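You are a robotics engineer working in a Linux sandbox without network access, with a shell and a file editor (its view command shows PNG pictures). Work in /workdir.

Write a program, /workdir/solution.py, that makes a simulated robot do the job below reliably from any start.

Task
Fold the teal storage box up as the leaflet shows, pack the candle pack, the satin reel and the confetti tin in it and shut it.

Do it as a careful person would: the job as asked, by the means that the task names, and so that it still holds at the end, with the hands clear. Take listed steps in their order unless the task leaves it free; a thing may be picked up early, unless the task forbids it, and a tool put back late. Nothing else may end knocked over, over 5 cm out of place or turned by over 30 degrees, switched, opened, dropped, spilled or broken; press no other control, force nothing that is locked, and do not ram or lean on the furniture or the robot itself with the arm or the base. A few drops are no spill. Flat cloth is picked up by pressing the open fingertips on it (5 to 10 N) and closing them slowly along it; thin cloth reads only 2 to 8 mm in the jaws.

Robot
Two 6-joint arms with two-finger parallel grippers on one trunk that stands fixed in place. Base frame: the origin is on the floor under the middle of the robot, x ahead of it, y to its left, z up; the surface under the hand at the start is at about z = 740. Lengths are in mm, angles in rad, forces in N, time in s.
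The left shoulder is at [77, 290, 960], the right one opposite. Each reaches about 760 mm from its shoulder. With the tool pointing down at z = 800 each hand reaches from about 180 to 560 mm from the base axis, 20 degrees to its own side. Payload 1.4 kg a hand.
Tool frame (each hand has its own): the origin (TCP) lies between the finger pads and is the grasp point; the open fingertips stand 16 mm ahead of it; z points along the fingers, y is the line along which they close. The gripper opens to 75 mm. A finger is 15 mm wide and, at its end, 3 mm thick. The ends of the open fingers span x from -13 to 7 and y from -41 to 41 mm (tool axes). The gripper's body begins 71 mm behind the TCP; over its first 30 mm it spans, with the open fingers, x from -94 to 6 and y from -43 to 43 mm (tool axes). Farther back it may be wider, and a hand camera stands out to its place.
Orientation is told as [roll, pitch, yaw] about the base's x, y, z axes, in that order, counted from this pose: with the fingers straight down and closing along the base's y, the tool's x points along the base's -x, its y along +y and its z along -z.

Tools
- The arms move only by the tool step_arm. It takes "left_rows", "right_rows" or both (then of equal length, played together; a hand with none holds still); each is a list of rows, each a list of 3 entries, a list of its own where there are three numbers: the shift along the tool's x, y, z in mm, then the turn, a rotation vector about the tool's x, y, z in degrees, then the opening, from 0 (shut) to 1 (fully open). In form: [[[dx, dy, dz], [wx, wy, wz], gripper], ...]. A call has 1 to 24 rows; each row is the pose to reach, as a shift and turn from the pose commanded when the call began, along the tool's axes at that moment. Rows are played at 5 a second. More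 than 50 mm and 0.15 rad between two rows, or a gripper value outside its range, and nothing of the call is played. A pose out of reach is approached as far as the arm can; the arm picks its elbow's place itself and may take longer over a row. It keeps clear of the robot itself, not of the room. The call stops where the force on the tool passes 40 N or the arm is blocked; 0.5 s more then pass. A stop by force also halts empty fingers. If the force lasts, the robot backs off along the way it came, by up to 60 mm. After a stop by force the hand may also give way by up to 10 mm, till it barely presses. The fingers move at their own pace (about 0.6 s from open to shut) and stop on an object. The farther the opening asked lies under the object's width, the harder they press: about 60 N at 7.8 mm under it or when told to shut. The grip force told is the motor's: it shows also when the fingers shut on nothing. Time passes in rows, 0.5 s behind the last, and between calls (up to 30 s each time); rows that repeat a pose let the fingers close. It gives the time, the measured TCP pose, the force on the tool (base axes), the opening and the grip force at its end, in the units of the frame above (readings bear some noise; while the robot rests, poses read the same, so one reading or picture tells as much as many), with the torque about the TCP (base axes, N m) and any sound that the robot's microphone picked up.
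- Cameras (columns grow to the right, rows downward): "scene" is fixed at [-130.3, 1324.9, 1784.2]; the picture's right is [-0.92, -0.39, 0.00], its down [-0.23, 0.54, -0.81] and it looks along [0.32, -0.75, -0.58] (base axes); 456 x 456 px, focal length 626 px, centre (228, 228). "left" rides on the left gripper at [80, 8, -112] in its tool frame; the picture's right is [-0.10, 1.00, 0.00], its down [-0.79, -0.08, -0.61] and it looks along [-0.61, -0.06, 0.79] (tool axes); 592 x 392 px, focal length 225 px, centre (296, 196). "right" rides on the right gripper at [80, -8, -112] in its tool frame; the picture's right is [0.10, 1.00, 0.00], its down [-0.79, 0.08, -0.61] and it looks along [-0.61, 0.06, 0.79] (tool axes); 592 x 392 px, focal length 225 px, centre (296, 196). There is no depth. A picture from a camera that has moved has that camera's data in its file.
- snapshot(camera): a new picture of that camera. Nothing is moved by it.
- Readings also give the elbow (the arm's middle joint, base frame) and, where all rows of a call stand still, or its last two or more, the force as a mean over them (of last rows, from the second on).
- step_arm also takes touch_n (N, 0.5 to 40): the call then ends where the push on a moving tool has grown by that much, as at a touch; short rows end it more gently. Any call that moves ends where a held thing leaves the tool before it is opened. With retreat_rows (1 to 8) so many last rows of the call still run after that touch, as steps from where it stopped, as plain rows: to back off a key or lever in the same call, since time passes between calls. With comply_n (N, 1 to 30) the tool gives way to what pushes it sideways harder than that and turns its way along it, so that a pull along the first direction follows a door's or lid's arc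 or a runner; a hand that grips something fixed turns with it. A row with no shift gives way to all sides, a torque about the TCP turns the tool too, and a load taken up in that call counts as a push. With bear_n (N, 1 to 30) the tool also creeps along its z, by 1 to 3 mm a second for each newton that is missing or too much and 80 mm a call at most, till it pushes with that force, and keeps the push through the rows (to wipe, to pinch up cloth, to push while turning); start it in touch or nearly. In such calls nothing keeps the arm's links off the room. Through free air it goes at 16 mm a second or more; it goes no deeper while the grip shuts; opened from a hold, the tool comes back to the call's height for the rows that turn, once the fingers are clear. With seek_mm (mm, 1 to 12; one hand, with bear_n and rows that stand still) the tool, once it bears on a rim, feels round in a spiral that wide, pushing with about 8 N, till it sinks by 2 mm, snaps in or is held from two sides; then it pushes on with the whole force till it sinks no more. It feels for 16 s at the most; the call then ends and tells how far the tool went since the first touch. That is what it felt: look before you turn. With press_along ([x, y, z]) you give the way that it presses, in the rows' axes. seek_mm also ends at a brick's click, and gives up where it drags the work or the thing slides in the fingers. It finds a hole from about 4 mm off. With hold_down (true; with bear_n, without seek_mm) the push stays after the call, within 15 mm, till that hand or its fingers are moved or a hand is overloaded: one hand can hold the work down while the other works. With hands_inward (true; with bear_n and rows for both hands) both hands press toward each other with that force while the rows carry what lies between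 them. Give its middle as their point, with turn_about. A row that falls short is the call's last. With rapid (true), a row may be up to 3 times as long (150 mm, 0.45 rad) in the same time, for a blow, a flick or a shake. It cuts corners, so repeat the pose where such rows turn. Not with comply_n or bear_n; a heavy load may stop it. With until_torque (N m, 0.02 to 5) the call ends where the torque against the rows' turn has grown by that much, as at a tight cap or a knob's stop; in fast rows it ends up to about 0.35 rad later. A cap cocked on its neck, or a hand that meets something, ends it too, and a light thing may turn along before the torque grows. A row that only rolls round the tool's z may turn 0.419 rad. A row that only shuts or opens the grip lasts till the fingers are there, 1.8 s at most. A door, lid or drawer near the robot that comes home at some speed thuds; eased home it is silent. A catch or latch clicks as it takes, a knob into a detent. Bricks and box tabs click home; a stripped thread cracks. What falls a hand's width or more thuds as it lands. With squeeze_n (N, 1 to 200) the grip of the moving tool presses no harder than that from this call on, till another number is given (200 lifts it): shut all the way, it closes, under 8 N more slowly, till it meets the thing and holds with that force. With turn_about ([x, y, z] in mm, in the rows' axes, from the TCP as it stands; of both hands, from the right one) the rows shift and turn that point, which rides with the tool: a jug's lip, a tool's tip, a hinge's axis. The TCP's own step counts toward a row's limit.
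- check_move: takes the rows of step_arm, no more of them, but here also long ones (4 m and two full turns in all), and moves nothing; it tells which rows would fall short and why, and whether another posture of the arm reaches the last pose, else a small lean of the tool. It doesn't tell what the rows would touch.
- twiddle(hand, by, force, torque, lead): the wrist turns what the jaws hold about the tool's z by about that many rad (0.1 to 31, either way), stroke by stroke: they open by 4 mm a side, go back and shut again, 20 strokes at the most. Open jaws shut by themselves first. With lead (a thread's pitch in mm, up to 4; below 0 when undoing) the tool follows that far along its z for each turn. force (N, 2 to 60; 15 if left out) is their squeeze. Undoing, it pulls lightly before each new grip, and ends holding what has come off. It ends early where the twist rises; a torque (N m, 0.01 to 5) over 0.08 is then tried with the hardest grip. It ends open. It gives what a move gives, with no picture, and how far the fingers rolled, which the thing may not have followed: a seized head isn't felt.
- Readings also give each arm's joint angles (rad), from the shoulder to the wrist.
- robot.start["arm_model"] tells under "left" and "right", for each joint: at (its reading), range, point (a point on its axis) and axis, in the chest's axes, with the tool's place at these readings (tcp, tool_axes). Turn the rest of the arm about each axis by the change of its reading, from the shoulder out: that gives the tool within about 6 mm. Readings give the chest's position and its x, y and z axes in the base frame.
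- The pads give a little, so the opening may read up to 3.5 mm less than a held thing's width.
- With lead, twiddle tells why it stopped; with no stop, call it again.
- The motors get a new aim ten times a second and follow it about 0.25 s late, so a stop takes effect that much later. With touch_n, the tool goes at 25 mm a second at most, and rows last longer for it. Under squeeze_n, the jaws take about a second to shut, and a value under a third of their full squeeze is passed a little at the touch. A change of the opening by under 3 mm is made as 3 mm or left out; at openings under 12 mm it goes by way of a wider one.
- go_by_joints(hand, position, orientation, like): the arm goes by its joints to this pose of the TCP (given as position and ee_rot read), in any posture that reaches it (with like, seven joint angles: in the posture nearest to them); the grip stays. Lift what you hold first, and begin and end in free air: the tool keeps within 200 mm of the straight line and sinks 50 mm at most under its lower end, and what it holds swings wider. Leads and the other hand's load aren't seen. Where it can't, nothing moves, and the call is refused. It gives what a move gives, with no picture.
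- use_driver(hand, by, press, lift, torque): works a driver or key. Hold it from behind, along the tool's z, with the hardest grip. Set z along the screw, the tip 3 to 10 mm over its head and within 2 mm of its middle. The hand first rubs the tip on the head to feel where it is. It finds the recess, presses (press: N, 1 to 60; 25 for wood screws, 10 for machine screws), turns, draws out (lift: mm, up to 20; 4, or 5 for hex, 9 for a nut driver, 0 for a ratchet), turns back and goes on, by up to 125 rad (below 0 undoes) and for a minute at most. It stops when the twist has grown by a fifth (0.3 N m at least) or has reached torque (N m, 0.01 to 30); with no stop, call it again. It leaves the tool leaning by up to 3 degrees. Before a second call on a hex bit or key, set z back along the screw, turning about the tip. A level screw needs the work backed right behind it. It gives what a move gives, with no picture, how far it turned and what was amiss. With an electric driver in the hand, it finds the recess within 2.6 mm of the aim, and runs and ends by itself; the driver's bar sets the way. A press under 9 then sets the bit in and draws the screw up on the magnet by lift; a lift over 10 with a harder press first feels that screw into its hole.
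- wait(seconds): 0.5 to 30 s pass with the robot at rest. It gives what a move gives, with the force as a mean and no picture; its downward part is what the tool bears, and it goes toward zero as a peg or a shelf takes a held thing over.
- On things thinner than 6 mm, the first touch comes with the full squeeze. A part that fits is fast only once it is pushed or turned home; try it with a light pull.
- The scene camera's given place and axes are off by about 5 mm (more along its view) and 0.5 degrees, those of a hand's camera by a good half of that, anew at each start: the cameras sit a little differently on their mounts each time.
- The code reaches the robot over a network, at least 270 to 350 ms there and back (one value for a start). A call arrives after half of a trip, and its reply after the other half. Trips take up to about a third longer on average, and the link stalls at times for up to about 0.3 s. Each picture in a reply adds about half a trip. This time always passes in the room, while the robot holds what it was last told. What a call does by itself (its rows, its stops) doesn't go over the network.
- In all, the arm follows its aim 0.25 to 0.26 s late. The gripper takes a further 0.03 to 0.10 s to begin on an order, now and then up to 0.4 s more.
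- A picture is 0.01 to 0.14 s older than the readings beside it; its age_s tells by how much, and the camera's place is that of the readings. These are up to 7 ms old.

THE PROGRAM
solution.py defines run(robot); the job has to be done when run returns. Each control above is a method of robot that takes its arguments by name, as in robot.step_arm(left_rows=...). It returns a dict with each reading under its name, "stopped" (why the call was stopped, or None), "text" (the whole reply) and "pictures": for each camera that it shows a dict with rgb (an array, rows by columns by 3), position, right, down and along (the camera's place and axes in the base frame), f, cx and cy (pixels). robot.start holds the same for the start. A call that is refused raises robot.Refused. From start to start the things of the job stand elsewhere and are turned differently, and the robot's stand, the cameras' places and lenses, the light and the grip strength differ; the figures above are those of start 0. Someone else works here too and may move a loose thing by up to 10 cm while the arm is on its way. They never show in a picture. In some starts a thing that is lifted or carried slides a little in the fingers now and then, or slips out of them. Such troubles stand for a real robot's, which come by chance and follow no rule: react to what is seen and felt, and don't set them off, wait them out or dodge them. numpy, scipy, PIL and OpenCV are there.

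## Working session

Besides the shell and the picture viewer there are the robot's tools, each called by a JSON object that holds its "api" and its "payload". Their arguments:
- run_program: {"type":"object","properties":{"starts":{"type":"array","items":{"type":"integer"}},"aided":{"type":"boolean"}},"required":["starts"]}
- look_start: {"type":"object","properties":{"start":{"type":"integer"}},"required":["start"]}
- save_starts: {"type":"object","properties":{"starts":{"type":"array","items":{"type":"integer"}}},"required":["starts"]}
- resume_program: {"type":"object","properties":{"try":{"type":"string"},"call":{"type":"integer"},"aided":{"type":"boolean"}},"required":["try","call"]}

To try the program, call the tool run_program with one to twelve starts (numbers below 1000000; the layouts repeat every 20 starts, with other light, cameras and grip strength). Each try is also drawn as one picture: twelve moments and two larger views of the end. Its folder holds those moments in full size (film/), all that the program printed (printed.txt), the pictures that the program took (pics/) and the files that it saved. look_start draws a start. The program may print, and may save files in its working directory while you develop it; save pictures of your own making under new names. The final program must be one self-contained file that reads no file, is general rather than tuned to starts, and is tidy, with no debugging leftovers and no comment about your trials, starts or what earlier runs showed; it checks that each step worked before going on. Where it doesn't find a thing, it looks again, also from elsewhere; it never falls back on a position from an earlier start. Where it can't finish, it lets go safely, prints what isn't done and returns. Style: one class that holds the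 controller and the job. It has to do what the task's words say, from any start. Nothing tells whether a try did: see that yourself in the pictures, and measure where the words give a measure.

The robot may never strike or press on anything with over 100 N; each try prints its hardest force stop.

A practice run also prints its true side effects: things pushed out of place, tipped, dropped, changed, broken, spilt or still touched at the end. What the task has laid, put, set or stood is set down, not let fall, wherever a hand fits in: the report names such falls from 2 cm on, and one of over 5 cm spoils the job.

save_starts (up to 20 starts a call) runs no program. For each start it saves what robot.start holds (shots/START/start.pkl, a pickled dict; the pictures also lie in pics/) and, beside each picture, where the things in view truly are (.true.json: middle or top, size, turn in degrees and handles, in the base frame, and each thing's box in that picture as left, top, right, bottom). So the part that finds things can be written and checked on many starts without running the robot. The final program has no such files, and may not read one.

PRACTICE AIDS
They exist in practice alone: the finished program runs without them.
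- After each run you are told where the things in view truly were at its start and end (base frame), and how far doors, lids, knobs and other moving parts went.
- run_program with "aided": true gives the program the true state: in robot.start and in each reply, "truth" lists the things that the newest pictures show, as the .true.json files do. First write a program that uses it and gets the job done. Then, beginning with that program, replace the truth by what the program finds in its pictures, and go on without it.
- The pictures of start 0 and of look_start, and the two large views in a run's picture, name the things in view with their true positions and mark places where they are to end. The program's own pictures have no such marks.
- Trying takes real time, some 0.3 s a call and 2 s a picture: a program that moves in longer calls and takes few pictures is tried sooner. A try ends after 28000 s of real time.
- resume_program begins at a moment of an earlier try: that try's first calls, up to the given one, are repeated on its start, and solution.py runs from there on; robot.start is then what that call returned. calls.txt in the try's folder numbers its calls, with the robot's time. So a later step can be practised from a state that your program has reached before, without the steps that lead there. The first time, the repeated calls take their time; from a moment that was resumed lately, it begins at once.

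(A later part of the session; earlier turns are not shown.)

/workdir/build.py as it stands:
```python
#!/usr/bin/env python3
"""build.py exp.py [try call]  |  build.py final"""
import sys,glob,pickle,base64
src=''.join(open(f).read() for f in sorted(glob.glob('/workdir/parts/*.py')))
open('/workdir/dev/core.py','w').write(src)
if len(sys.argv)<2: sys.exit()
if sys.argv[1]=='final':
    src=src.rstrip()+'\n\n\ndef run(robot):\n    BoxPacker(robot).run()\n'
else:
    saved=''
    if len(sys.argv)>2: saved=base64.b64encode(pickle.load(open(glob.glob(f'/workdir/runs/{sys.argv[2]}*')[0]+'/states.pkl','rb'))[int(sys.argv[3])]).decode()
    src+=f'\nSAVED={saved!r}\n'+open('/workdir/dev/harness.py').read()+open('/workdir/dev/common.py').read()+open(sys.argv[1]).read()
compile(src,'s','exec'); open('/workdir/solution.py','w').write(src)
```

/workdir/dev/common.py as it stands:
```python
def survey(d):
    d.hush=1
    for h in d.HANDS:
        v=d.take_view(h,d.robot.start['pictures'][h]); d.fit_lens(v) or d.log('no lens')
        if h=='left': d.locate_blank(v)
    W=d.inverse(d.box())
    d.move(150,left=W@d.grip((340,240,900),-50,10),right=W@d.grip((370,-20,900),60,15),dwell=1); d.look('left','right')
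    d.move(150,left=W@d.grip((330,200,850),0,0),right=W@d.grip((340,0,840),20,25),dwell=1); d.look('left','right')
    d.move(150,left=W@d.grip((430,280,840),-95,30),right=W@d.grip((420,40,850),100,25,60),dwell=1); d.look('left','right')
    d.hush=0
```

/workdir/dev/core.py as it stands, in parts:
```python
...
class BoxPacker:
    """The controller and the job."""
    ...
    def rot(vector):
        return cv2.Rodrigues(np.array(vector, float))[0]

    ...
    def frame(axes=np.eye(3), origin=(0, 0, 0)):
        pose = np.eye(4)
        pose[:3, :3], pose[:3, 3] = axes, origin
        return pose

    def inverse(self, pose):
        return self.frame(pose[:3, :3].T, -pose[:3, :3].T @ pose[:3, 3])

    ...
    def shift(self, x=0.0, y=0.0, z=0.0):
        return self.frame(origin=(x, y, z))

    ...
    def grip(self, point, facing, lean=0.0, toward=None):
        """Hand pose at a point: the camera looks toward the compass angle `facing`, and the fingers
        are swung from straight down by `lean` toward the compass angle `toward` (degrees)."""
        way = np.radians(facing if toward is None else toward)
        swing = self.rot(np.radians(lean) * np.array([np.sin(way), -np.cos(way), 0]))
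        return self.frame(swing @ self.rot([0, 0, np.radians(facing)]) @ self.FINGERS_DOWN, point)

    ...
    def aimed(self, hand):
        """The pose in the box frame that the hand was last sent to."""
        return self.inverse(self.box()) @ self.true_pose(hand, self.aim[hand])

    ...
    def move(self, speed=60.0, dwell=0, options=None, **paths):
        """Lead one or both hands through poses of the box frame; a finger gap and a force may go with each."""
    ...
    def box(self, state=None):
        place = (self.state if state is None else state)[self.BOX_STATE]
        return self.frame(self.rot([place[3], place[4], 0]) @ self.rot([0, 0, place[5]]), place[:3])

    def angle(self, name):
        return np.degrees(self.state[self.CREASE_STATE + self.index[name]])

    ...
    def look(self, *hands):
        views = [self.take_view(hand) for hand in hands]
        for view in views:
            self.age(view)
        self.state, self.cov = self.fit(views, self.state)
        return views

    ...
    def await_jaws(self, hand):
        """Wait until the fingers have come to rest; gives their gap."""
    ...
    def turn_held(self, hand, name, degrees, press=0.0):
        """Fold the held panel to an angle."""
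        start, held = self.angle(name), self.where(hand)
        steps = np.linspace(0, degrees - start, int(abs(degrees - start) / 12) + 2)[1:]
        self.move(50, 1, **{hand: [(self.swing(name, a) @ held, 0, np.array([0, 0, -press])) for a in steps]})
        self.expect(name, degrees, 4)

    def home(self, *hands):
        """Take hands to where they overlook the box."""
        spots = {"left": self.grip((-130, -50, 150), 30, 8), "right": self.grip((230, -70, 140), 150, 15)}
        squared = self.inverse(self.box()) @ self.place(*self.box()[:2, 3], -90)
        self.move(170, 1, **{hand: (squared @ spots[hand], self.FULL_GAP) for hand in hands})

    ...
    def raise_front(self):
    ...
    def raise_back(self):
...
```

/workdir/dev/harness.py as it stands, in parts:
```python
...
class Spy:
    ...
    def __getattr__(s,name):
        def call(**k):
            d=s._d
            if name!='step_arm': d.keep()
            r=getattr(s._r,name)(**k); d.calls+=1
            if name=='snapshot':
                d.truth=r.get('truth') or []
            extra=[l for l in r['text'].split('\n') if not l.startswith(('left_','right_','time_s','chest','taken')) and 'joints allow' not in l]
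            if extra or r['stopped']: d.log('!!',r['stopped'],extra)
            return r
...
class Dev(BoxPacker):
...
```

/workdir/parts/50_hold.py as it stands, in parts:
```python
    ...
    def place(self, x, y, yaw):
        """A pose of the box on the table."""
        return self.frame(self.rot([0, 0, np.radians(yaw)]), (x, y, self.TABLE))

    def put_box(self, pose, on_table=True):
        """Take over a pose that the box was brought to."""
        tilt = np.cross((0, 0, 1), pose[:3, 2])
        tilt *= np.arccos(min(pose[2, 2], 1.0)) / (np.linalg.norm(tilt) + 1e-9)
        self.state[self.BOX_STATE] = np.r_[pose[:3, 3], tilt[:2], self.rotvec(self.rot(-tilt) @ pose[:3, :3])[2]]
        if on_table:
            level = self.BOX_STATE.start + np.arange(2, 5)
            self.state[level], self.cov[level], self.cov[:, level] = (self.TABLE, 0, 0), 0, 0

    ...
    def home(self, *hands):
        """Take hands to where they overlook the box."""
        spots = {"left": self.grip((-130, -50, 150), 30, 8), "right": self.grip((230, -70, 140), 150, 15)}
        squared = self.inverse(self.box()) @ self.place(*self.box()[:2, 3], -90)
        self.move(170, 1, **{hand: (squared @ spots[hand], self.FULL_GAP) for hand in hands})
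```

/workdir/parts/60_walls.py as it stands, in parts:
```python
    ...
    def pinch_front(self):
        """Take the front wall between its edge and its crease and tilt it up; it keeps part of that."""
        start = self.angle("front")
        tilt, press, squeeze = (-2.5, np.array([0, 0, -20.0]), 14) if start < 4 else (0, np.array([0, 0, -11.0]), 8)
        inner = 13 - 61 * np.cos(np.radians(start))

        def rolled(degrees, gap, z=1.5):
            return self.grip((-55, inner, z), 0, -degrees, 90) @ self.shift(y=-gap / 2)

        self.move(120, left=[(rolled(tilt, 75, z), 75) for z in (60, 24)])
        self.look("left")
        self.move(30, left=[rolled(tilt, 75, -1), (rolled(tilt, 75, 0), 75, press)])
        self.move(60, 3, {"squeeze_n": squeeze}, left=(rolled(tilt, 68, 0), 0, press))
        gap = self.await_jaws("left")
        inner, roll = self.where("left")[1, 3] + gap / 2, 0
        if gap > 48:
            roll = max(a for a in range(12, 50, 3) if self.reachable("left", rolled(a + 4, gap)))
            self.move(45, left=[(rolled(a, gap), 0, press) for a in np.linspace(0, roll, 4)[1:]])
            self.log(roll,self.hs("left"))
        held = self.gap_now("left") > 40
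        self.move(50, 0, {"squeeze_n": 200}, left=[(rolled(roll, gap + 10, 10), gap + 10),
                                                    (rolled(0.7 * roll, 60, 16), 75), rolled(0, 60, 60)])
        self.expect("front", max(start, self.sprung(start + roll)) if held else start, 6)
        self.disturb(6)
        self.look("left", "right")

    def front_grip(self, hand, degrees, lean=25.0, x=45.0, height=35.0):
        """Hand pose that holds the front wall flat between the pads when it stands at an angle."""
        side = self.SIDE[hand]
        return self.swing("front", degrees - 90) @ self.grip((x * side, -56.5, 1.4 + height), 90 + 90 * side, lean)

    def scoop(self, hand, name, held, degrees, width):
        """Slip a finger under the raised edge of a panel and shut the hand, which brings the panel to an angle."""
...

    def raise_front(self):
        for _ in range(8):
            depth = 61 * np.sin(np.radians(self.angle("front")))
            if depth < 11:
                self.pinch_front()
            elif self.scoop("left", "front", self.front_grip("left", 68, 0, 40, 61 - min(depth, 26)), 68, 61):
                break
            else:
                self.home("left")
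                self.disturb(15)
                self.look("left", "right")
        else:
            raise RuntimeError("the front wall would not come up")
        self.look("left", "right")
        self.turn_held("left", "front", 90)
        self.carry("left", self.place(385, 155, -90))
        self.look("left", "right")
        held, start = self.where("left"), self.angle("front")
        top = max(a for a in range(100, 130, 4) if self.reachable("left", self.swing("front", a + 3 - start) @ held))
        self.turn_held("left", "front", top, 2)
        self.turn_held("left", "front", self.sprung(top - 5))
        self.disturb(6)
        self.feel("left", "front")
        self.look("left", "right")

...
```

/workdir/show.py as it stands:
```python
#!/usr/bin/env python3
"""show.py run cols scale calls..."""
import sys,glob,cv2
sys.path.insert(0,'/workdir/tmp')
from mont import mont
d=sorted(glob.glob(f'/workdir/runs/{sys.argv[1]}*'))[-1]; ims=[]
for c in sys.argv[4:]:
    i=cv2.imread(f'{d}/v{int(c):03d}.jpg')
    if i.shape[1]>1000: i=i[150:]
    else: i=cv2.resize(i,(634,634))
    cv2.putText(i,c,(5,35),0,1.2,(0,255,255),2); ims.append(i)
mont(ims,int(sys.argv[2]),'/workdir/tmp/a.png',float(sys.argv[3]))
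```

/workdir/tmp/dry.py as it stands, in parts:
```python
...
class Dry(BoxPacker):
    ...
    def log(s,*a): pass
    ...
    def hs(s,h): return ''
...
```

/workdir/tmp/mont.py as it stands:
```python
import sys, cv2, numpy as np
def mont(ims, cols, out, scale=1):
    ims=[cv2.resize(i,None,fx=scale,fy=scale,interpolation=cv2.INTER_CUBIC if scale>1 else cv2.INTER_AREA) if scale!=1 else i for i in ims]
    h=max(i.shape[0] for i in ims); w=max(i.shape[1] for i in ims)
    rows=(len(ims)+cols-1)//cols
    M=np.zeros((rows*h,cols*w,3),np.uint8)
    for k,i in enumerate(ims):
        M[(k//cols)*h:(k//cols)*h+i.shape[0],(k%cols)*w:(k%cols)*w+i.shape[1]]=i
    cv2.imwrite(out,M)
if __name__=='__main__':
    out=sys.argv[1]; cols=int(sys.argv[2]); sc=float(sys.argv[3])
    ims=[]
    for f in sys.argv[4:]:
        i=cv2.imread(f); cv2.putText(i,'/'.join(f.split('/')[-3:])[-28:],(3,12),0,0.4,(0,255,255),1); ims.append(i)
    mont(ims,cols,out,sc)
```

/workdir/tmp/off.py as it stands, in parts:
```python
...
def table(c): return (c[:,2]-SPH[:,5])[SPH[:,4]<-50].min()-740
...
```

```bash
cd /workdir && cat tmp/off.py tmp/dry.py tmp/d1.py tmp/st.py; ./L 0
```

```text
import pickle,sys,types,numpy as np
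sys.path.insert(0,'/workdir/dev'); from core import BoxPacker
np.set_printoptions(precision=2,suppress=True,linewidth=200)
def mk(x=400,y=145,yaw=-90,start=2,cls=BoxPacker):
    r=types.SimpleNamespace(start=pickle.load(open(f'/workdir/shots/{start}/start.pkl','rb')))
    b=cls(r); b.state[b.BOX_STATE]=(x,y,740,0,0,np.radians(yaw)); return b
import cv2
# link(0 hand,1 j5,2 j4), gapdep, x,y,z,r
SPH=[(0,1,0,0,-8,7),(0,1,-4,5,-37,8),(0,1,-22,3,-37,6),(0,1,0,18,-63,8),(0,1,-28,18,-65,8),(0,1,-57,20,-69,8),(0,1,-90,18,-69,7),(0,0,-6,36,-89,10),(0,0,-83,34,-91,10),(0,0,-44,34,-91,10),
     (0,0,-44,0,-125,30),(0,0,-44,0,-165,35),(0,0,-43,0,-202,33),(0,0,88,5,-130,19),(0,0,35,4,-134,8),(0,0,60,6,-134,8),(1,0,2,0,2,31),(1,0,33,0,5,33),(1,0,14,0,42,33),(2,0,6,15,0,35),(2,0,-50,0,0,32),(2,0,-100,0,0,32),(2,0,-150,0,0,32)]
SPH=np.array(SPH+[(l,-g,x,-y,z,r) for l,g,x,y,z,r in SPH if g or y],float)
def spheres(b,h,q,gap):
    pose,P,A=b.links(h,q); s=1 if h=='left' else -1
    y=A[3]; x=(P[3]-P[2]); x/=np.linalg.norm(x); F3=b.frame(np.c_[x,y,np.cross(x,y)],P[3])
    x=A[4]*s; F4=b.frame(np.c_[x,y,np.cross(x,y)],P[4])
    Fr=np.array([pose,F4,F3])[SPH[:,0].astype(int)]; loc=SPH[:,2:5].copy(); loc[:,1]+=SPH[:,1]*gap/2
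    return np.einsum('kij,kj->ki',Fr[:,:3,:3],loc)+Fr[:,:3,3]
def plat(c): return (np.linalg.norm(np.maximum(np.abs(c-(0,0,814))-(170,430,32),0),axis=-1)-SPH[:,5]).min()
def table(c): return (c[:,2]-SPH[:,5])[SPH[:,4]<-50].min()-740
def arms(a,c): return (np.linalg.norm(a[:,None]-c,axis=-1)-SPH[:,5]-SPH[:,5:]).min()
def ik(b,h,g,q=None):
    if q is None:
        w=b.box()@g; p=(w@b.shift(-44,0,-185))[:3,3]-b.chain[h]['points'][0]; az=np.arctan2(p[1],p[0]); s=-1 if h=='left' else 1
        best=None
        for j6 in (0,1.4,-1.4):
            r=b.reach(h,g,np.array([s*az,.7,1.4,.9,1.57,j6]))
            if best is None or r[1]<best[1]: best=r
            if r[1]<1: break
        return best
    return b.reach(h,g,q)
def margin(b,h,q):
    lo,hi=b.chain[h]['range'].T; m=np.minimum(q-lo,hi-q); return np.degrees(m.min()),m.argmin()+1
def hand_points(gap):
    """points, radius, tag"""
    P=[];T=[]
    zs=np.r_[0,-2,np.arange(-5,-77,-4)]
    for z in zs:
        back=np.interp(-z,[0,29,60,66,76],[-5,-24,-45,-95,-95]); th=np.interp(-z,[0,29,68,76],[1.8,6.8,24,25])
        for x in np.linspace(back,6.5,int((6.5-back)/5)+2):
            for y in np.linspace(0 if x>-52 else 10,th,int(th/6)+2):
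                for s in(-1,1): P.append((x,s*(gap/2+y),z)); T.append(0 if z>-45 else 1)
    for x in np.linspace(-94,6.5,18):
        for y in np.linspace(-43,43,16):
            for z in ((-82,) if abs(y)<42 and -93<x<6 else (-82,-90,-100)): P.append((x,y,z));T.append(2)
    return np.array(P),np.array(T)
_HP={};_DT={}
def panel_dist(b,pts,frames):
    if not _DT:
        for i in range(len(b.panels)): _DT[i]=cv2.distanceTransform(np.pad(b.plan!=i,200,constant_values=1).astype('u1'),cv2.DIST_L2,5)/2
    out=[]
    for i,F in enumerate(frames):
        l=(pts-F[:3,3])@F[:3,:3]
        d=_DT[i][np.clip(((l[:,1]+240)*2).astype(int),0,1299),np.clip(((l[:,0]+350)*2).astype(int),0,1399)]
        out.append(np.hypot(d,l[:,2])-1.4)
    return np.array(out)
SH={'F':'front','B':'back','lid':'lid','tuck':'tuck'}
for s in('left ','right '):
    for k,v in dict(fe='front ear',be='back ear',o='outer',t='top',i='inner',w='wing').items(): SH[s[0].upper()+k]=s+v
HS={v:k for k,v in SH.items()}
def setang(b,**a):
    for k,v in a.items(): b.expect(SH[k],v,1)
def ev(b,h,w,q=None,touch=(),other=None):
    w=w if isinstance(w,tuple) else (w,); g,gap,F=w+(None,0,np.zeros(3))[len(w):]
    q,m=ik(b,h,g,q); qc=q+b.yielding(h,q,np.array(F,float)); c=spheres(b,h,q,gap); cc=spheres(b,h,qc,gap)
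    k=round(gap)
    if k not in _HP: _HP[k]=hand_points(k)
    P,T=_HP[k]; big=(SPH[:,4]<-110)|(SPH[:,0]>0)
    pts=np.r_[b.apply(g,P),b.apply(b.inverse(b.box()),c[big])]; rad=np.r_[np.zeros(len(P)),SPH[big,5]]; T=np.r_[T,np.where((SPH[big,0]==0)&(SPH[big,2]>0),3,4)]
    D=panel_dist(b,pts,b.panel_frames())-rad; names=list(b.panels)
    for n in touch: D[b.index[SH.get(n,n)],T==0]=99
    i,j=np.unravel_index(D.argmin(),D.shape)
    r=dict(q=q,miss=m,jm=margin(b,h,qc),plat=min(plat(c),plat(cc)),table=(b.apply(b.box(),pts)[:,2]-740-rad)[T>0].min(),panel=(D[i,j],HS.get(names[i],'base')+'/'+['tip','fing','body','cam','wrist'][T[j]]),c=c,cc=cc)
    r['arm']=99 if other is None else min(arms(c,other['c']),arms(cc,other['cc']))
    return r
def path(b,h,ws,touch=(),other=None,verbose=False):
    """ws: list of (waypoint, angles dict)"""
    q=None;R=[]
    for w,a in ws:
        setang(b,**a); r=ev(b,h,w,q,touch,other); q=r['q']; R.append(r)
        if verbose: print('  ',a,np.degrees(q).round(),fmt([r]))
    return R
def fmt(R):
    i=min(range(len(R)),key=lambda i:R[i]['jm']); k=min(range(len(R)),key=lambda i:R[i]['panel'])
    return 'miss %.0f j%d %.0f@%d pl %.0f tb %.0f pan %.0f %s@%d arm %.0f'%(max(r['miss'] for r in R),R[i]['jm'][1],R[i]['jm'][0],i,min(r['plat'] for r in R),min(r['table'] for r in R),*R[k]['panel'],k,min(r['arm'] for r in R))
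def score(R):
    return min(min(2*r['jm'][0]-r['miss'],r['plat'],r['table'],r['panel'][0],r['arm']) for r in R)
"""dry run with ideal arms; prints clearances per move"""
from off import *
import traceback,inspect
SEEN=set()
class Dry(BoxPacker):
    quiet=False; lim=dict(j=4,pl=12,tb=6,arm=18,pan=6); rows=0
    def joints(s,h): return s.aim[h] if hasattr(s,'aim') else super().joints(h)
    def look(s,*a,**k): return []
    def gap_now(s,h): return s.gap[h] or (62 if any(f.function=='pinch_front' for f in inspect.stack(0)[:3]) else 2.8)
    def log(s,*a): pass
    def peek(s,*a,**k): pass
    def hs(s,h): return ''
    def play(s,tracks,**o):
        R={h:[] for h in s.HANDS}
        n=len(next(iter(tracks.values()))); s.rows+=n+5
        fr=[f for f in inspect.stack()[1:5] if f.function not in('move','play')][0]; loc=fr.frame.f_locals
        keep=s.state.copy()
        for i,row in enumerate(zip(*tracks.values())):
            for h,(q,g,F) in zip(tracks,row): s.aim[h],s.gap[h],s.push[h]=q,g,F
            if s.quiet or (i%2 and i<n-1): continue
            if fr.function=='carry': s.put_box(s.box()@s.where(loc['hand'])@s.inverse(loc['held']),False)
            elif fr.function in('turn_held','sweep') and 'start' in loc:
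                k=s.index[loc['name']]; p=s.apply(s.inverse(s.panel_frames(keep)[k]),s.where(loc['hand'])[:3,3])-s.hinge_points[k]
                a=np.arctan2(p[2]+(3 if fr.function=='sweep' else 0),p[:2]@s.panels[loc['name']][1])
                s.state[s.CREASE_STATE+k]=keep[s.CREASE_STATE+k]+(max(a,0) if fr.function=='sweep' else a)
            o=None
            for h in s.HANDS:
                o=ev(s,h,(s.where(h),s.gap[h],s.push[h]),s.aim[h],list(s.panels),o); R[h].append(o)
        s.state=keep
        if s.quiet: return
        for h in s.HANDS:
            r=R[h]; L=s.lim
            if min(x['jm'][0] for x in r)<L['j'] or min(x['plat'] for x in r)<L['pl'] or min(x['table'] for x in r)<L['tb'] or min(x['arm'] for x in r)<L['arm'] or min(x['panel'][0] for x in r)<L['pan']:
                t='%s:%s %s'%(fr.function,fr.code_context[0].strip()[5:32] if fr.code_context else '',h[0])+' '+fmt(r)[7:]
                k=(fr.function,h,fmt(r)[7:])
                if k not in SEEN: print(t)
                SEEN.add(k)
def dry(x=400,y=150,yaw=-90,**a):
    b=mk(x,y,yaw,cls=Dry); b.cov*=1e-6; setang(b,**a); b.quiet=True; b.home('left','right'); b.quiet=False; return b
from dry import *
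for x,y,yaw in((378,137,-60),(377,166,-67),(379,145,-77),(374,166,-97),(423,131,-117),(406,146,-119),(431,136,-61),(395,164,-107)):
    print('---',x,y,yaw); b=dry(x,y,yaw)
    b.raise_front()
print(b.angle('front'))
b.raise_back()
"""st.py run hand first last : hand state per call"""
import sys,glob,pickle
from off import *
d=sorted(glob.glob(f'/workdir/runs/{sys.argv[1]}*'))[-1]; S=pickle.load(open(d+'/states.pkl','rb')); b=mk(); h={'l':'left','r':'right'}[sys.argv[2]]
np.set_printoptions(precision=1)
for c in range(int(sys.argv[3]),int(sys.argv[4])+1):
    if c not in S: continue
    b.__dict__.update(pickle.loads(S[c])); b.reading=b.last_reading
    w=b.where(h); t=b.twist(b.aimed(h),w)
    print(c,'t%.1f'%b.reading['time_s'],w[:3,3],'off',t[:3],np.degrees(t[3:]),'F',np.round(np.array(b.reading[h+'_contact_force'])@b.box()[:3,:3]),'g',b.reading[h+'_finger_gap'],'lag',np.round(1000*(b.aim[h]-b.joints(h))).astype(int))
/workdir/runs/032_start0
[12] l328/385 r318/437 box 392,141,741 y-102  |T box 388,138,741 y-102 t0
[14] l167/174 box 391,141,741 y-102  |T box 388,138,741 y-102 t0
[17] jaws l [-55.5 -88.3  -2.1] off[-0.5 -6.3 -0.6] F[ 1 -5 23] g65.1
[18] 39 l [-55.3 -76.8  16. ] off[-0.3  4.3 -6. ] F[-2 -6 21] g49.7
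[21] l190/212 r301/409 box 390,140,741 y-102 F=13 |T box 387,137,742 y-102 t0 F=13
[23] l161/169 box 390,140,741 y-101 F=13 |T box 387,137,742 y-102 t0 F=13
[25] !! stopped in row 4 (left hand): the force on the tool passed its limit at 40 N (the readings are from after the stop); the commanded pose is now the measured one ['stops so far: 1, the hardest at 40 N', 'stopped in row 4 (left hand): the force on the tool passed its limit at 40 N (the readings are from after the stop); the commanded pose is now the measured one']
[25] d.raise_front() / self.pinch_front() / self.move(60, 3, {"squeeze_n": 14}, left=(rolled(-2.5, 68, 0), 0, press)) / self.play({h: t + t[-1:] * dwell for h, t in tracks.items()}, **(options or {})) / s.keep(); return super().play(*a,**k) / self.step(rows, options) / r=super().step(*a,**k); s.keep(); return r / raise RuntimeError(f"a move fell short: {self.reading['stopped'] or 'out of reach'}") / RuntimeError: a move fell short: stopped in row 4 (left hand): the force on the tool passed its limit at 40 N (the readings are from after the stop); 
[25] end 41.4 cpu 3
/workdir/runs/032_start5
[12] l266/357 r288/443 box 403,165,741 y-109  |T box 395,164,741 y-108 t0
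[14] l152/175 box 403,165,741 y-109  |T box 395,164,741 y-108 t0
[17] jaws l [-54.1 -87.2  -0.8] off[ 0.9 -5.2  0.7] F[-2 -5 24] g66.3
[18] 33 l [-54.3 -80.5  14.4] off[ 0.7  1.3 -5.1] F[ 0 -2 19] g48.4
[21] l163/210 r265/421 box 402,164,741 y-108 F=11 |T box 395,163,742 y-108 t0 F=11
[23] l144/169 box 402,164,741 y-108 F=11 |T box 395,163,742 y-108 t0 F=11
[26] jaws l [-54.  -86.5  -1.2] off[ 1.  -5.7  0.3] F[ 0 -6 25] g65.1
[27] 33 l [-53.7 -82.2  17.1] off[ 1.3 -0.9 -2.2] F[-1 -6 22] g56.6
[30] l147/206 r257/423 box 403,163,741 y-108 F=19 |T box 396,163,742 y-108 t0 F=19
[35] jaws l [-45.1 -77.6  42.3] off[-0.1 17.9 11.3] F[ 0  0 -1] g3.1
[37] l164/229 r244/420 box 415,162,741 y-108 F=53 |T box 407,161,744 y-108 t2 B=2 F=48
[41] l134/183 r262/378 box 393,152,741 y-86 F=88 |T box 384,151,745 y-86 t3 B=2 F=86
[44] l97/109 r266/357 box 398,150,741 y-86 F=114 |T box 391,149,743 y-86 t1 B=1 F=115
[47] l163/216 r224/331 box 392,151,741 y-87 F=64 |T box 385,151,742 y-86 t0 F=64
[47] end 98.5 cpu 4
```

View /workdir/start0/pics/000_scene.png

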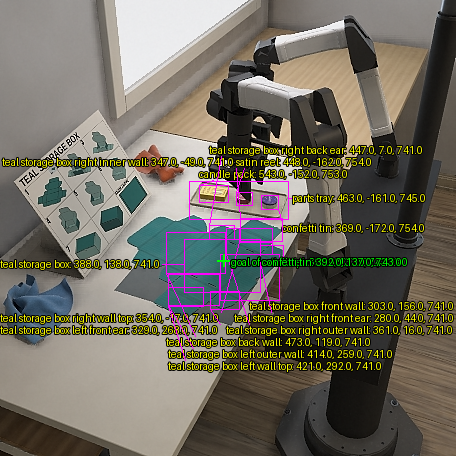

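```bash
cd /workdir && python3 - <<'E'
import re
p='parts/50_hold.py'; s=open(p).read()
s=s.replace('self.grip((230, -70, 140), 150, 15)','self.grip((275, -20, 130), 172, 25)')
open(p,'w').write(s)
p='parts/60_walls.py'; s=open(p).read()
s=s.replace('            self.log(roll,self.hs("left"))\n','')
open(p,'w').write(s)
E
./build.py; cd tmp; time python3 d1.py 2>&1 | cut -c1-150
```

```text
--- 378 137 -60
scoop:move(40, **{hand: [around(5 l j3 48@2 pl 11 tb 38 pan 22 F/fing@2 arm 99
--- 377 166 -67
--- 379 145 -77
--- 374 166 -97
--- 423 131 -117
--- 406 146 -119
--- 431 136 -61
--- 395 164 -107
63.66724408237832
let_go:move(80, **{hand: [(pose, g r j5 32@0 pl 247 tb 47 pan 1 Rw/body@0 arm 180
home:move(170, 1, **{hand: (squa r j5 32@0 pl 247 tb 47 pan 1 Rw/body@0 arm 195
raise_back:move(50, right=self.inverse r j5 34@0 pl 239 tb 25 pan -1 Rw/fing@1 arm 213
pause:play({hand: [(self.aim[hand r j5 39@0 pl 239 tb 25 pan 3 Rw/body@0 arm 213
overfold:move(150, left=self.grip((- r j5 39@0 pl 239 tb 25 pan 1 Rw/body@0 arm 230
turn_held:move(50, 1, **{hand: [(self r j4 14@7 pl 7 tb 4 pan -1 Rfe/body@7 arm 275
turn_held:move(50, 1, **{hand: [(self r j4 18@0 pl 20 tb 7 pan 1 Rw/body@1 arm 275
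let_go:move(80, **{hand: [(pose, g r j5 43@3 pl 223 tb 28 pan 1 Rw/body@0 arm 283
real	0m10.071s
user	0m9.964s
sys	0m0.272s
```

```bash
cd /workdir && cat > dev/e1.py <<'E'
def _aj(s,hand):
    g=BoxPacker.await_jaws(s,hand); s.log('jaws',s.hs(hand)); return g
Dev.await_jaws=_aj
def experiment(d):
    survey(d)
    d.home('left','right'); d.look('left','right')
    d.raise_front(); d.log('FRONT DONE')
    d.raise_back()
E
./build.py dev/e1.py
```

```text
(no output)
```

{"api": "run_program", "payload": {"starts": [0], "aided": true}}

```text
start 0: the program ran to its end; ended at 55 s after 33 calls; force stops 0; side effects: none; picture: runs/033_start0/film.png
truly, at the start (base frame, mm): teal storage box middle [388.0, 138.0, 741.0], turned -102.0 degrees; candle pack middle [543.0, -152.0, 753.0], turned -80.0 degrees; teal storage box inside top [392.0, 137.0, 743.0], turned -102.0 degrees; satin reel middle [448.0, -162.0, 754.0], turned -93.0 degrees; confetti tin middle [369.0, -172.0, 754.0], turned -73.0 degrees; parts tray middle [463.0, -161.0, 745.0], turned -83.0 degrees; teal storage box front wall middle [303.0, 156.0, 741.0], turned to 0.0 degrees (shut 90.0, open 0.0); teal storage box right inner wall middle [347.0, -49.0, 741.0], turned to 0.0 degrees (shut 90.0, open 0.0); teal storage box right front ear middle [280.0, 44.0, 741.0], turned to -0.0 degrees (shut 90.0, open 0.0); teal storage box right wall top middle [354.0, -17.0, 741.0], turned to 0.0 degrees (shut 90.0, open 0.0); teal storage box right outer wall middle [361.0, 16.0, 741.0], turned to -0.0 degrees (shut 90.0, open 0.0); teal storage box left front ear middle [329.0, 268.0, 741.0], turned to -0.0 degrees (shut 90.0, open 0.0); teal storage box right back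 ear middle [447.0, 7.0, 741.0], turned to 0.0 degrees (shut 90.0, open 0.0); teal storage box back wall middle [473.0, 119.0, 741.0], turned to -0.0 degrees (shut 90.0, open 0.0); teal storage box left outer wall middle [414.0, 259.0, 741.0], turned to -0.0 degrees (shut 90.0, open 0.0); teal storage box left wall top middle [421.0, 292.0, 741.0], turned to 0.0 degrees (shut 90.0, open 0.0)
truly, at the end (base frame, mm): teal storage box middle [433.0, 126.0, 742.0], turned -105.0 degrees; candle pack middle [543.0, -152.0, 753.0], turned -80.0 degrees; teal storage box inside top [436.0, 125.0, 743.0], turned -105.0 degrees; satin reel middle [448.0, -162.0, 754.0], turned -93.0 degrees; confetti tin middle [369.0, -172.0, 754.0], turned -73.0 degrees; teal storage box front wall middle [350.0, 148.0, 750.0], turned to 16.8 degrees (shut 90.0, open 0.0); teal storage box left front ear middle [380.0, 259.0, 750.0], turned to 0.0 degrees (shut 90.0, open 0.0); teal storage box left outer wall middle [464.0, 246.0, 742.0], turned to 0.3 degrees (shut 90.0, open 0.0); teal storage box right front ear middle [322.0, 36.0, 750.0], turned to -0.0 degrees (shut 90.0, open 0.0); teal storage box right inner wall middle [384.0, -59.0, 742.0], turned to -0.0 degrees (shut 90.0, open 0.0); parts tray middle [463.0, -161.0, 745.0], turned -83.0 degrees; teal storage box left wall top middle [472.0, 279.0, 742.0], turned to -0.1 degrees (shut 90.0, open 0.0); teal storage box right wall top middle [393.0, -27.0, 742.0], turned to -0.0 degrees (shut 90.0, open 0.0); teal storage box left inner wall middle [481.0, 311.0, 742.0], turned to -0.1 degrees (shut 90.0, open 0.0); teal storage box right outer wall middle [401.0, 6.0, 742.0], turned to 0.1 degrees (shut 90.0, open 0.0);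 teal storage box back wall middle [517.0, 104.0, 742.0], turned to -0.2 degrees (shut 90.0, open 0.0)
truly, parts that move: teal storage box front wall turns from 90 (shut) to 0 (open) degrees: 0 at the start, 0 to 16.8 on the way, 16.8 at the end; teal storage box right inner wall turns from 90 (shut) to 0 (open) degrees: 0 at the start, 0 to 0 on the way, -0 at the end; teal storage box right front ear turns from 90 (shut) to 0 (open) degrees: -0 at the start, -0 to -0 on the way, -0 at the end; teal storage box right wall top turns from 90 (shut) to 0 (open) degrees: 0 at the start, 0 to 0 on the way, -0 at the end; teal storage box right outer wall turns from 90 (shut) to 0 (open) degrees: -0 at the start, -0 to 0.1 on the way, 0.1 at the end; teal storage box left front ear turns from 90 (shut) to 0 (open) degrees: -0 at the start, -0 to -0 on the way, 0 at the end; teal storage box right back ear turns from 90 (shut) to 0 (open) degrees: 0 at the start, 0 to 0 on the way, 0 at the end; teal storage box back wall turns from 90 (shut) to 0 (open) degrees: -0 at the start, -0.2 to -0 on the way, -0.2 at the end
```

```bash
cd /workdir && ./L 0 | cut -c1-260
```

```text
/workdir/runs/033_start0
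[12] l327/384 r329/479 box 391,141,741 y-102  |T box 388,138,741 y-102 t0
[14] l165/173 box 391,141,741 y-102  |T box 388,138,741 y-102 t0
[17] jaws l [-55.1 -87.5  -2.3] off[-0.1 -5.5 -0.8] F[ 0 -5 24] g65.6
[21] l188/208 r334/477 box 391,140,741 y-102 F=16 |T box 388,137,742 y-102 t0 F=15
[23] l217/236 box 391,140,741 y-102 F=15 |T box 388,137,742 y-102 t0 F=15
[26] jaws l [-38.9 -74.3  43.1] off[ 1.1 -1.   0.3] F[ 1 -1 -2] g0.0
[29] l253/359 r348/492 box 409,135,741 y-103 F=15 |T box 406,132,742 y-103 t0 F=15
[31] l224/234 box 409,135,741 y-103 F=15 |T box 406,132,742 y-103 t0 F=15
[33] !! stopped in row 6 (left hand): the held thing left the tool; the commanded pose is now the measured one ['stopped in row 6 (left hand): the held thing left the tool; the commanded pose is now the measured one']
[33] d.raise_front(); d.log('FRONT DONE') / elif self.scoop("left", "front", self.front_grip("left", 68, 0, 40, 61 - min(depth, 26)), 68, 61): / self.move(45, 3, **{hand: (held, 0)}) / self.play({h: t + t[-1:] * dwell for h, t in tracks.items()}, **(options or
[33] end 54.9 cpu 3
```

```bash
cd /workdir && (cd tmp; python3 st.py 033 l 22 33); ./show.py 033 2 0.6 23 31
```

```text
22 t37.7 [-41.6 -98.5  32.2] off [-1.6 -1.4 -0.3] [-0.5  0.  -0.1] F [-0. -0.  2.] g 64.9 lag [  7   3   0 -10   7   8]
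23 t37.7 [-41.9 -98.3  33.2] off [-1.6 -1.4 -0.3] [-0.5  0.  -0.1] F [-0. -0.  2.] g 64.9 lag [  7   3   0 -10   7   8]
24 t40.1 [-40.5 -94.8   8. ] off [-0.4 -1.5 -1. ] [-0.2 -0.1 -0.2] F [1. 1. 2.] g 35.9 lag [ 2  0 -6  4  5  3]
25 t42.6 [-38.9 -74.4  43. ] off [ 1.1 -1.2  0.2] [ 0.  -0.2  0.1] F [ 0.  1. -1.] g 0.0 lag [-5  4 -3 -1  0 -7]
26 t43.8 [-38.9 -74.3  43.1] off [ 1.1 -1.   0.3] [ 0.1 -0.2  0.1] F [ 1. -1. -2.] g 0.0 lag [-5  5 -4  2 -1 -7]
27 t46.5 [-117.6  -76.6  148.3] off [-0.5 -1.2 -1.7] [-0.3  0.1 -0.1] F [ 3. -3. -2.] g 75.0 lag [ 1 -2 -5  2 -1  2]
28 t46.5 [-117.6  -76.6  148.3] off [-0.5 -1.2 -1.7] [-0.3  0.1 -0.1] F [ 3. -3. -2.] g 75.0 lag [ 1 -2 -5  2 -1  2]
29 t46.5 [-116.6  -97.7  148.6] off [-0.5 -1.2 -1.7] [-0.3  0.1 -0.1] F [ 3. -3. -2.] g 75.0 lag [ 1 -2 -5  2 -1  2]
30 t50.3 [-40.6 -99.3  30.8] off [-0.6 -2.1 -1.6] [-0.6 -0.1  0.4] F [-1. -0.  2.] g 66.0 lag [ 2 -4  0 -6  4 -6]
31 t50.3 [-41.7 -99.1  30.7] off [-0.6 -2.1 -1.6] [-0.6 -0.1  0.4] F [-1. -0.  2.] g 66.0 lag [ 2 -4  0 -6  4 -6]
32 t52.7 [-39.8 -94.5   7.9] off [ 0.2 -1.1 -1.1] [-0.1 -0.2  0.1] F [-1.  0.  2.] g 36.3 lag [-1 -2 -4  5  2 -3]
33 t54.9 [-39.9 -74.2  41.4] off [0. 0. 0.] [0. 0. 0.] F [-1. -1. -0.] g 0.0 lag [0 0 0 0 0 0]
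```

View /workdir/tmp/a.png

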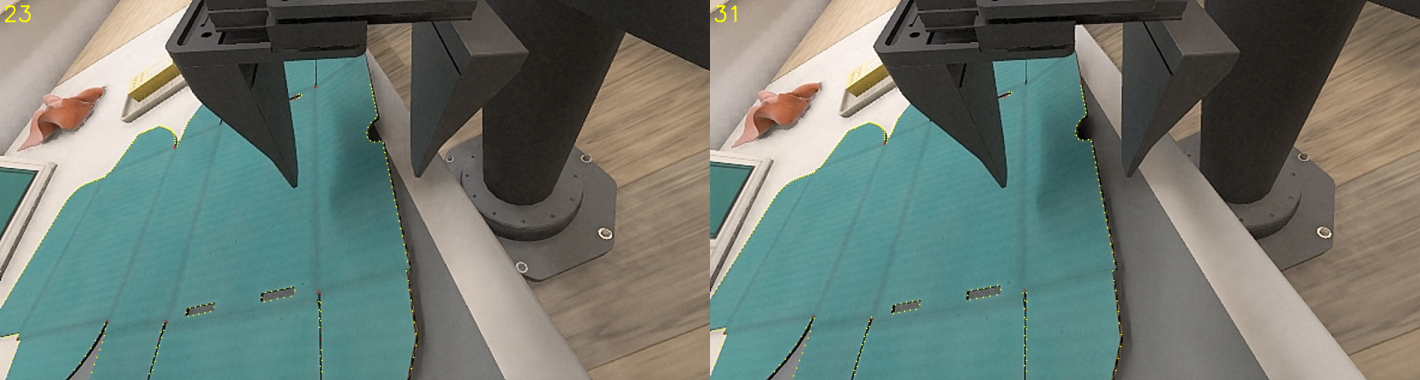

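```bash
cd /workdir && python3 - <<'E'
p='parts/60_walls.py'; s=open(p).read()
a=s.index('    def raise_front'); b=s.index('        self.look("left", "right")\n        self.turn_held("left", "front", 90)')
s=s[:a]+'''    def pin(self, hand, pose):
        """Press the shut fingertips on a part that lies on the table."""
        self.move(120, **{hand: (self.shift(z=20) @ pose, 0)})
        self.move(40, **{hand: [pose, (pose, 0, np.array([0, 0, -7.0]))]})

    def raise_front(self):
        for _ in range(6):
            if self.angle("front") < 10:
                self.pinch_front()
        self.pin("right", self.grip((150, 20, 2), 180, 35))
        depth = min(61 * np.sin(np.radians(self.angle("front"))), 26)
        caught = self.scoop("left", "front", self.front_grip("left", 68, 0, 40, 61 - depth), 68, 61)
        self.move(60, right=self.shift(z=25) @ self.aimed("right"))
        self.home("right")
        if not caught:
            raise RuntimeError("the front wall would not come up")
'''+s[b:]
open(p,'w').write(s)
p='dev/harness.py'; s=open(p).read()
s=s.replace("if extra or r['stopped']: d.log('!!',r['stopped'],extra)","if extra or r['stopped']: d.log('!!',[e[:110] for e in extra])")
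open(p,'w').write(s)
E
./build.py; (cd tmp; python3 d1.py 2>&1 | cut -c1-150 | head -20); ./build.py dev/e1.py 033 21
```

```text
--- 378 137 -60
scoop:move(40, **{hand: [around(5 l j3 48@2 pl 11 tb 38 pan 22 F/fing@2 arm 99
--- 377 166 -67
--- 379 145 -77
--- 374 166 -97
--- 423 131 -117
--- 406 146 -119
--- 431 136 -61
Traceback (most recent call last):
  File "/workdir/tmp/d1.py", line 4, in <module>
    b.raise_front()
    ~~~~~~~~~~~~~^^
  File "/workdir/dev/core.py", line 742, in raise_front
    self.pin("right", self.grip((150, 20, 2), 180, 35))
    ~~~~~~~~^^^^^^^^^^^^^^^^^^^^^^^^^^^^^^^^^^^^^^^^^^^
  File "/workdir/dev/core.py", line 735, in pin
    self.move(120, **{hand: (self.shift(z=20) @ pose, 0)})
    ~~~~~~~~~^^^^^^^^^^^^^^^^^^^^^^^^^^^^^^^^^^^^^^^^^^^^^
  File "/workdir/dev/core.py", line 235, in move
    raise RuntimeError(f"the {hand} hand cannot reach {pose[:3, 3].round()}")
```

{"api": "resume_program", "payload": {"try": "033_start0", "call": 21, "aided": true}}

```text
start 0: the program ran to its end; ended at 35 s after 0 calls; force stops 0; side effects: none; picture: runs/034_start0/film.png
truly, at the start (base frame, mm): teal storage box middle [388.0, 138.0, 741.0], turned -102.0 degrees; candle pack middle [543.0, -152.0, 753.0], turned -80.0 degrees; teal storage box inside top [392.0, 137.0, 743.0], turned -102.0 degrees; satin reel middle [448.0, -162.0, 754.0], turned -93.0 degrees; confetti tin middle [369.0, -172.0, 754.0], turned -73.0 degrees; parts tray middle [463.0, -161.0, 745.0], turned -83.0 degrees; teal storage box front wall middle [303.0, 156.0, 741.0], turned to 0.0 degrees (shut 90.0, open 0.0); teal storage box right inner wall middle [347.0, -49.0, 741.0], turned to 0.0 degrees (shut 90.0, open 0.0); teal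 storage box right front ear middle [280.0, 44.0, 741.0], turned to -0.0 degrees (shut 90.0, open 0.0); teal storage box right wall top middle [354.0, -17.0, 741.0], turned to 0.0 degrees (shut 90.0, open 0.0); teal storage box right outer wall middle [361.0, 16.0, 741.0], turned to -0.0 degrees (shut 90.0, open 0.0); teal storage box left front ear middle [329.0, 268.0, 741.0], turned to -0.0 degrees (shut 90.0, open 0.0); teal storage box right back ear middle [447.0, 7.0, 741.0], turned to 0.0 degrees (shut 90.0, open 0.0); teal storage box back wall middle [473.0, 119.0, 741.0], turned to -0.0 degrees (shut 90.0, open 0.0); teal storage box left outer wall middle [414.0, 259.0, 741.0], turned to -0.0 degrees (shut 90.0, open 0.0); teal storage box left wall top middle [421.0, 292.0, 741.0], turned to 0.0 degrees (shut 90.0, open 0.0)
truly, at the end (base frame, mm): teal storage box middle [388.0, 137.0, 742.0], turned -102.0 degrees; candle pack middle [543.0, -152.0, 753.0], turned -80.0 degrees; teal storage box inside top [392.0, 136.0, 743.0], turned -102.0 degrees; satin reel middle [448.0, -162.0, 754.0], turned -93.0 degrees; confetti tin middle [369.0, -172.0, 754.0], turned -73.0 degrees; teal storage box front wall middle [304.0, 155.0, 749.0], turned to 15.2 degrees (shut 90.0, open 0.0); teal storage box left front ear middle [329.0, 267.0, 749.0], turned to 0.0 degrees (shut 90.0, open 0.0); teal storage box left outer wall middle [414.0, 258.0, 742.0], turned to 0.3 degrees (shut 90.0, open 0.0); teal storage box left wall top middle [421.0, 291.0, 742.0], turned to -0.0 degrees (shut 90.0, open 0.0); teal storage box right inner wall middle [347.0, -50.0, 742.0], turned to -0.0 degrees (shut 90.0, open 0.0); parts tray middle [463.0, -161.0, 745.0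], turned -83.0 degrees; teal storage box left inner wall middle [428.0, 324.0, 742.0], turned to -0.0 degrees (shut 90.0, open 0.0); teal storage box right front ear middle [281.0, 43.0, 749.0], turned to -0.0 degrees (shut 90.0, open 0.0); teal storage box right wall top middle [354.0, -17.0, 742.0], turned to -0.0 degrees (shut 90.0, open 0.0); teal storage box back wall middle [473.0, 119.0, 742.0], turned to -0.1 degrees (shut 90.0, open 0.0); teal storage box left back ear middle [496.0, 231.0, 742.0], turned to 0.0 degrees (shut 90.0, open 0.0)
truly, parts that move: teal storage box front wall turns from 90 (shut) to 0 (open) degrees: 0 at the start, 0 to 15.2 on the way, 15.2 at the end; teal storage box right inner wall turns from 90 (shut) to 0 (open) degrees: 0 at the start, 0 to 0 on the way, -0 at the end; teal storage box right front ear turns from 90 (shut) to 0 (open) degrees: -0 at the start, -0 to -0 on the way, -0 at the end; teal storage box right wall top turns from 90 (shut) to 0 (open) degrees: 0 at the start, 0 to 0 on the way, -0 at the end; teal storage box right outer wall turns from 90 (shut) to 0 (open) degrees: -0 at the start, -0 to -0 on the way, -0 at the end; teal storage box left front ear turns from 90 (shut) to 0 (open) degrees: -0 at the start, -0 to -0 on the way, 0 at the end; teal storage box right back ear turns from 90 (shut) to 0 (open) degrees: 0 at the start, 0 to 0 on the way, 0 at the end; teal storage box back wall turns from 90 (shut) to 0 (open) degrees: -0 at the start, -0.1 to -0 on the way, -0.1 at the end
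```

```bash
cd /workdir && ./L 0 | cut -c1-260
```

```text
/workdir/runs/034_start0
[21] survey(d) / v=d.take_view(h,d.robot.start['pictures'][h]); d.fit_lens(v) or d.log('no lens') / KeyError: 'left'
[21] end 34.1 cpu 1
```

```bash
cd /workdir && cat > B <<'E'
#!/bin/bash
# B "code" [try call]
{ cat /workdir/dev/hooks.py; echo "def experiment(d):"; echo "$1" | sed 's/^/    /'; } > /workdir/dev/e1.py
/workdir/build.py /workdir/dev/e1.py $2 $3
E
chmod +x B; cat > dev/hooks.py <<'E'
def _aj(s,hand):
    g=BoxPacker.await_jaws(s,hand); s.log('jaws',s.hs(hand)); return g
Dev.await_jaws=_aj
E
python3 - <<'E'
p='parts/60_walls.py'; s=open(p).read()
s=s.replace('self.grip((150, 20, 2), 180, 35)','self.grip((150, 20, 2), 175 - self.askew(), 35)')
open(p,'w').write(s)
p='parts/50_hold.py'; s=open(p).read()
s=s.replace('''    def put_box(''','''    def askew(self):
        """By how many degrees the box is turned from lying square to the robot."""
        return np.degrees(self.state[self.BOX_STATE][5]) + 90

    def put_box(''')
s=s.replace('squared = self.inverse(self.box()) @ self.place(*self.box()[:2, 3], -90)','squared = self.frame(self.rot([0, 0, -np.radians(self.askew())]))')
open(p,'w').write(s)
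E
./build.py; (cd tmp; python3 d1.py 2>&1 | cut -c1-150 | head -12); ./B "d.raise_front(); d.log('FRONT'); d.raise_back()" 033 21
```

```text
--- 378 137 -60
scoop:move(40, **{hand: [around(5 l j3 48@2 pl 11 tb 38 pan 22 F/fing@2 arm 99
--- 377 166 -67
--- 379 145 -77
--- 374 166 -97
--- 423 131 -117
--- 406 146 -119
--- 431 136 -61
--- 395 164 -107
63.66724408237773
let_go:move(80, **{hand: [(pose, g r j5 32@0 pl 247 tb 47 pan 1 Rw/body@0 arm 180
home:move(170, 1, **{hand: (squa r j5 32@0 pl 247 tb 47 pan 1 Rw/body@0 arm 204
```

{"api": "resume_program", "payload": {"try": "033_start0", "call": 21, "aided": true}}

```text
start 0: the program ran to its end; ended at 68 s after 22 calls; force stops 0; side effects: box front is still touched; picture: runs/035_start0/film.png
truly, at the start (base frame, mm): teal storage box middle [388.0, 138.0, 741.0], turned -102.0 degrees; candle pack middle [543.0, -152.0, 753.0], turned -80.0 degrees; teal storage box inside top [392.0, 137.0, 743.0], turned -102.0 degrees; satin reel middle [448.0, -162.0, 754.0], turned -93.0 degrees; confetti tin middle [369.0, -172.0, 754.0], turned -73.0 degrees; parts tray middle [463.0, -161.0, 745.0], turned -83.0 degrees; teal storage box front wall middle [303.0, 156.0, 741.0], turned to 0.0 degrees (shut 90.0, open 0.0); teal storage box right inner wall middle [347.0, -49.0, 741.0], turned to 0.0 degrees (shut 90.0, open 0.0); teal storage box right front ear middle [280.0, 44.0, 741.0], turned to -0.0 degrees (shut 90.0, open 0.0); teal storage box right wall top middle [354.0, -17.0, 741.0], turned to 0.0 degrees (shut 90.0, open 0.0); teal storage box right outer wall middle [361.0, 16.0, 741.0], turned to -0.0 degrees (shut 90.0, open 0.0); teal storage box left front ear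 middle [329.0, 268.0, 741.0], turned to -0.0 degrees (shut 90.0, open 0.0); teal storage box right back ear middle [447.0, 7.0, 741.0], turned to 0.0 degrees (shut 90.0, open 0.0); teal storage box back wall middle [473.0, 119.0, 741.0], turned to -0.0 degrees (shut 90.0, open 0.0); teal storage box left outer wall middle [414.0, 259.0, 741.0], turned to -0.0 degrees (shut 90.0, open 0.0); teal storage box left wall top middle [421.0, 292.0, 741.0], turned to 0.0 degrees (shut 90.0, open 0.0)
truly, at the end (base frame, mm): teal storage box middle [378.0, 155.0, 755.0], turned -95.0 degrees; candle pack middle [543.0, -152.0, 753.0], turned -80.0 degrees; teal storage box inside top [382.0, 155.0, 756.0], turned -95.0 degrees; satin reel middle [448.0, -162.0, 754.0], turned -93.0 degrees; confetti tin middle [369.0, -172.0, 754.0], turned -73.0 degrees; teal storage box front wall middle [304.0, 162.0, 783.0], turned to 51.9 degrees (shut 90.0, open 0.0); teal storage box left front ear middle [315.0, 276.0, 782.0], turned to 0.0 degrees (shut 90.0, open 0.0); teal storage box left outer wall middle [389.0, 279.0, 756.0], turned to 0.4 degrees (shut 90.0, open 0.0); teal storage box right front ear middle [295.0, 47.0, 781.0], turned to -0.0 degrees (shut 90.0, open 0.0); teal storage box left wall top middle [392.0, 313.0, 756.0], turned to 0.1 degrees (shut 90.0, open 0.0); teal storage box right inner wall middle [361.0, -35.0, 754.0], turned to -0.0 degrees (shut 90.0, open 0.0); parts tray middle [463.0, -161.0, 745.0], turned -83.0 degrees; teal storage box left inner wall middle [395.0, 346.0, 757.0], turned to 0.1 degrees (shut 90.0, open 0.0); teal storage box right wall top middle [364.0, -2.0, 754.0], turned to 0.8 degrees (shut 90.0, open 0.0); teal storage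 box back wall middle [465.0, 148.0, 750.0], turned to 0.3 degrees (shut 90.0, open 0.0); teal storage box right outer wall middle [367.0, 32.0, 754.0], turned to 0.0 degrees (shut 90.0, open 0.0)
truly, parts that move: teal storage box front wall turns from 90 (shut) to 0 (open) degrees: 0 at the start, 0 to 113.5 on the way, 51.9 at the end; teal storage box right inner wall turns from 90 (shut) to 0 (open) degrees: 0 at the start, 0 to 0 on the way, -0 at the end; teal storage box right front ear turns from 90 (shut) to 0 (open) degrees: -0 at the start, -0 to -0 on the way, -0 at the end; teal storage box right wall top turns from 90 (shut) to 0 (open) degrees: 0 at the start, 0 to 0.9 on the way, 0.8 at the end; teal storage box right outer wall turns from 90 (shut) to 0 (open) degrees: -0 at the start, -0.1 to 0.1 on the way, 0 at the end; teal storage box left front ear turns from 90 (shut) to 0 (open) degrees: -0 at the start, -0 to -0 on the way, 0 at the end; teal storage box right back ear turns from 90 (shut) to 0 (open) degrees: 0 at the start, 0 to 0.8 on the way, 0.8 at the end; teal storage box back wall turns from 90 (shut) to 0 (open) degrees: -0 at the start, -0.1 to 1.3 on the way, 0.3 at the end
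```

```bash
cd /workdir && ./L 0 | cut -c1-260
```

```text
/workdir/runs/035_start0
[25] l223/239 box 391,140,741 y-102 F=15 |T box 388,137,742 y-102 t0 F=15
[28] jaws l [-44.5 -72.6  44.6] off[-4.5  0.6  1.9] F[-1 -1 -1] g2.9
[32] l227/258 r305/466 box 397,140,741 y-103 F=63 |T box 394,137,742 y-104 t0 F=63
[36] l121/133 r238/365 box 398,155,741 y-90 F=90 |T box 395,152,743 y-90 t1 B=1 F=86
[40] l218/250 r278/468 box 394,155,741 y-90 F=58 |T box 391,152,742 y-90 t0 F=58
[40] FRONT
[43] l224/263 r258/447 box 381,158,754 y-95 F=58 |T box 378,155,755 y-95 t3 F=51
[43] d.raise_front(); d.log('FRONT'); d.raise_back() / self.scoop("right", "back", self.ear_grip("back", 52), 52, 54) / self.move(120, **{hand: [around(66, 24, 50), around(66, 20, 25)]}) / raise RuntimeError(f"the {hand} hand cannot reach {pose[:3, 3].round()}
[43] end 66.8 cpu 2
```

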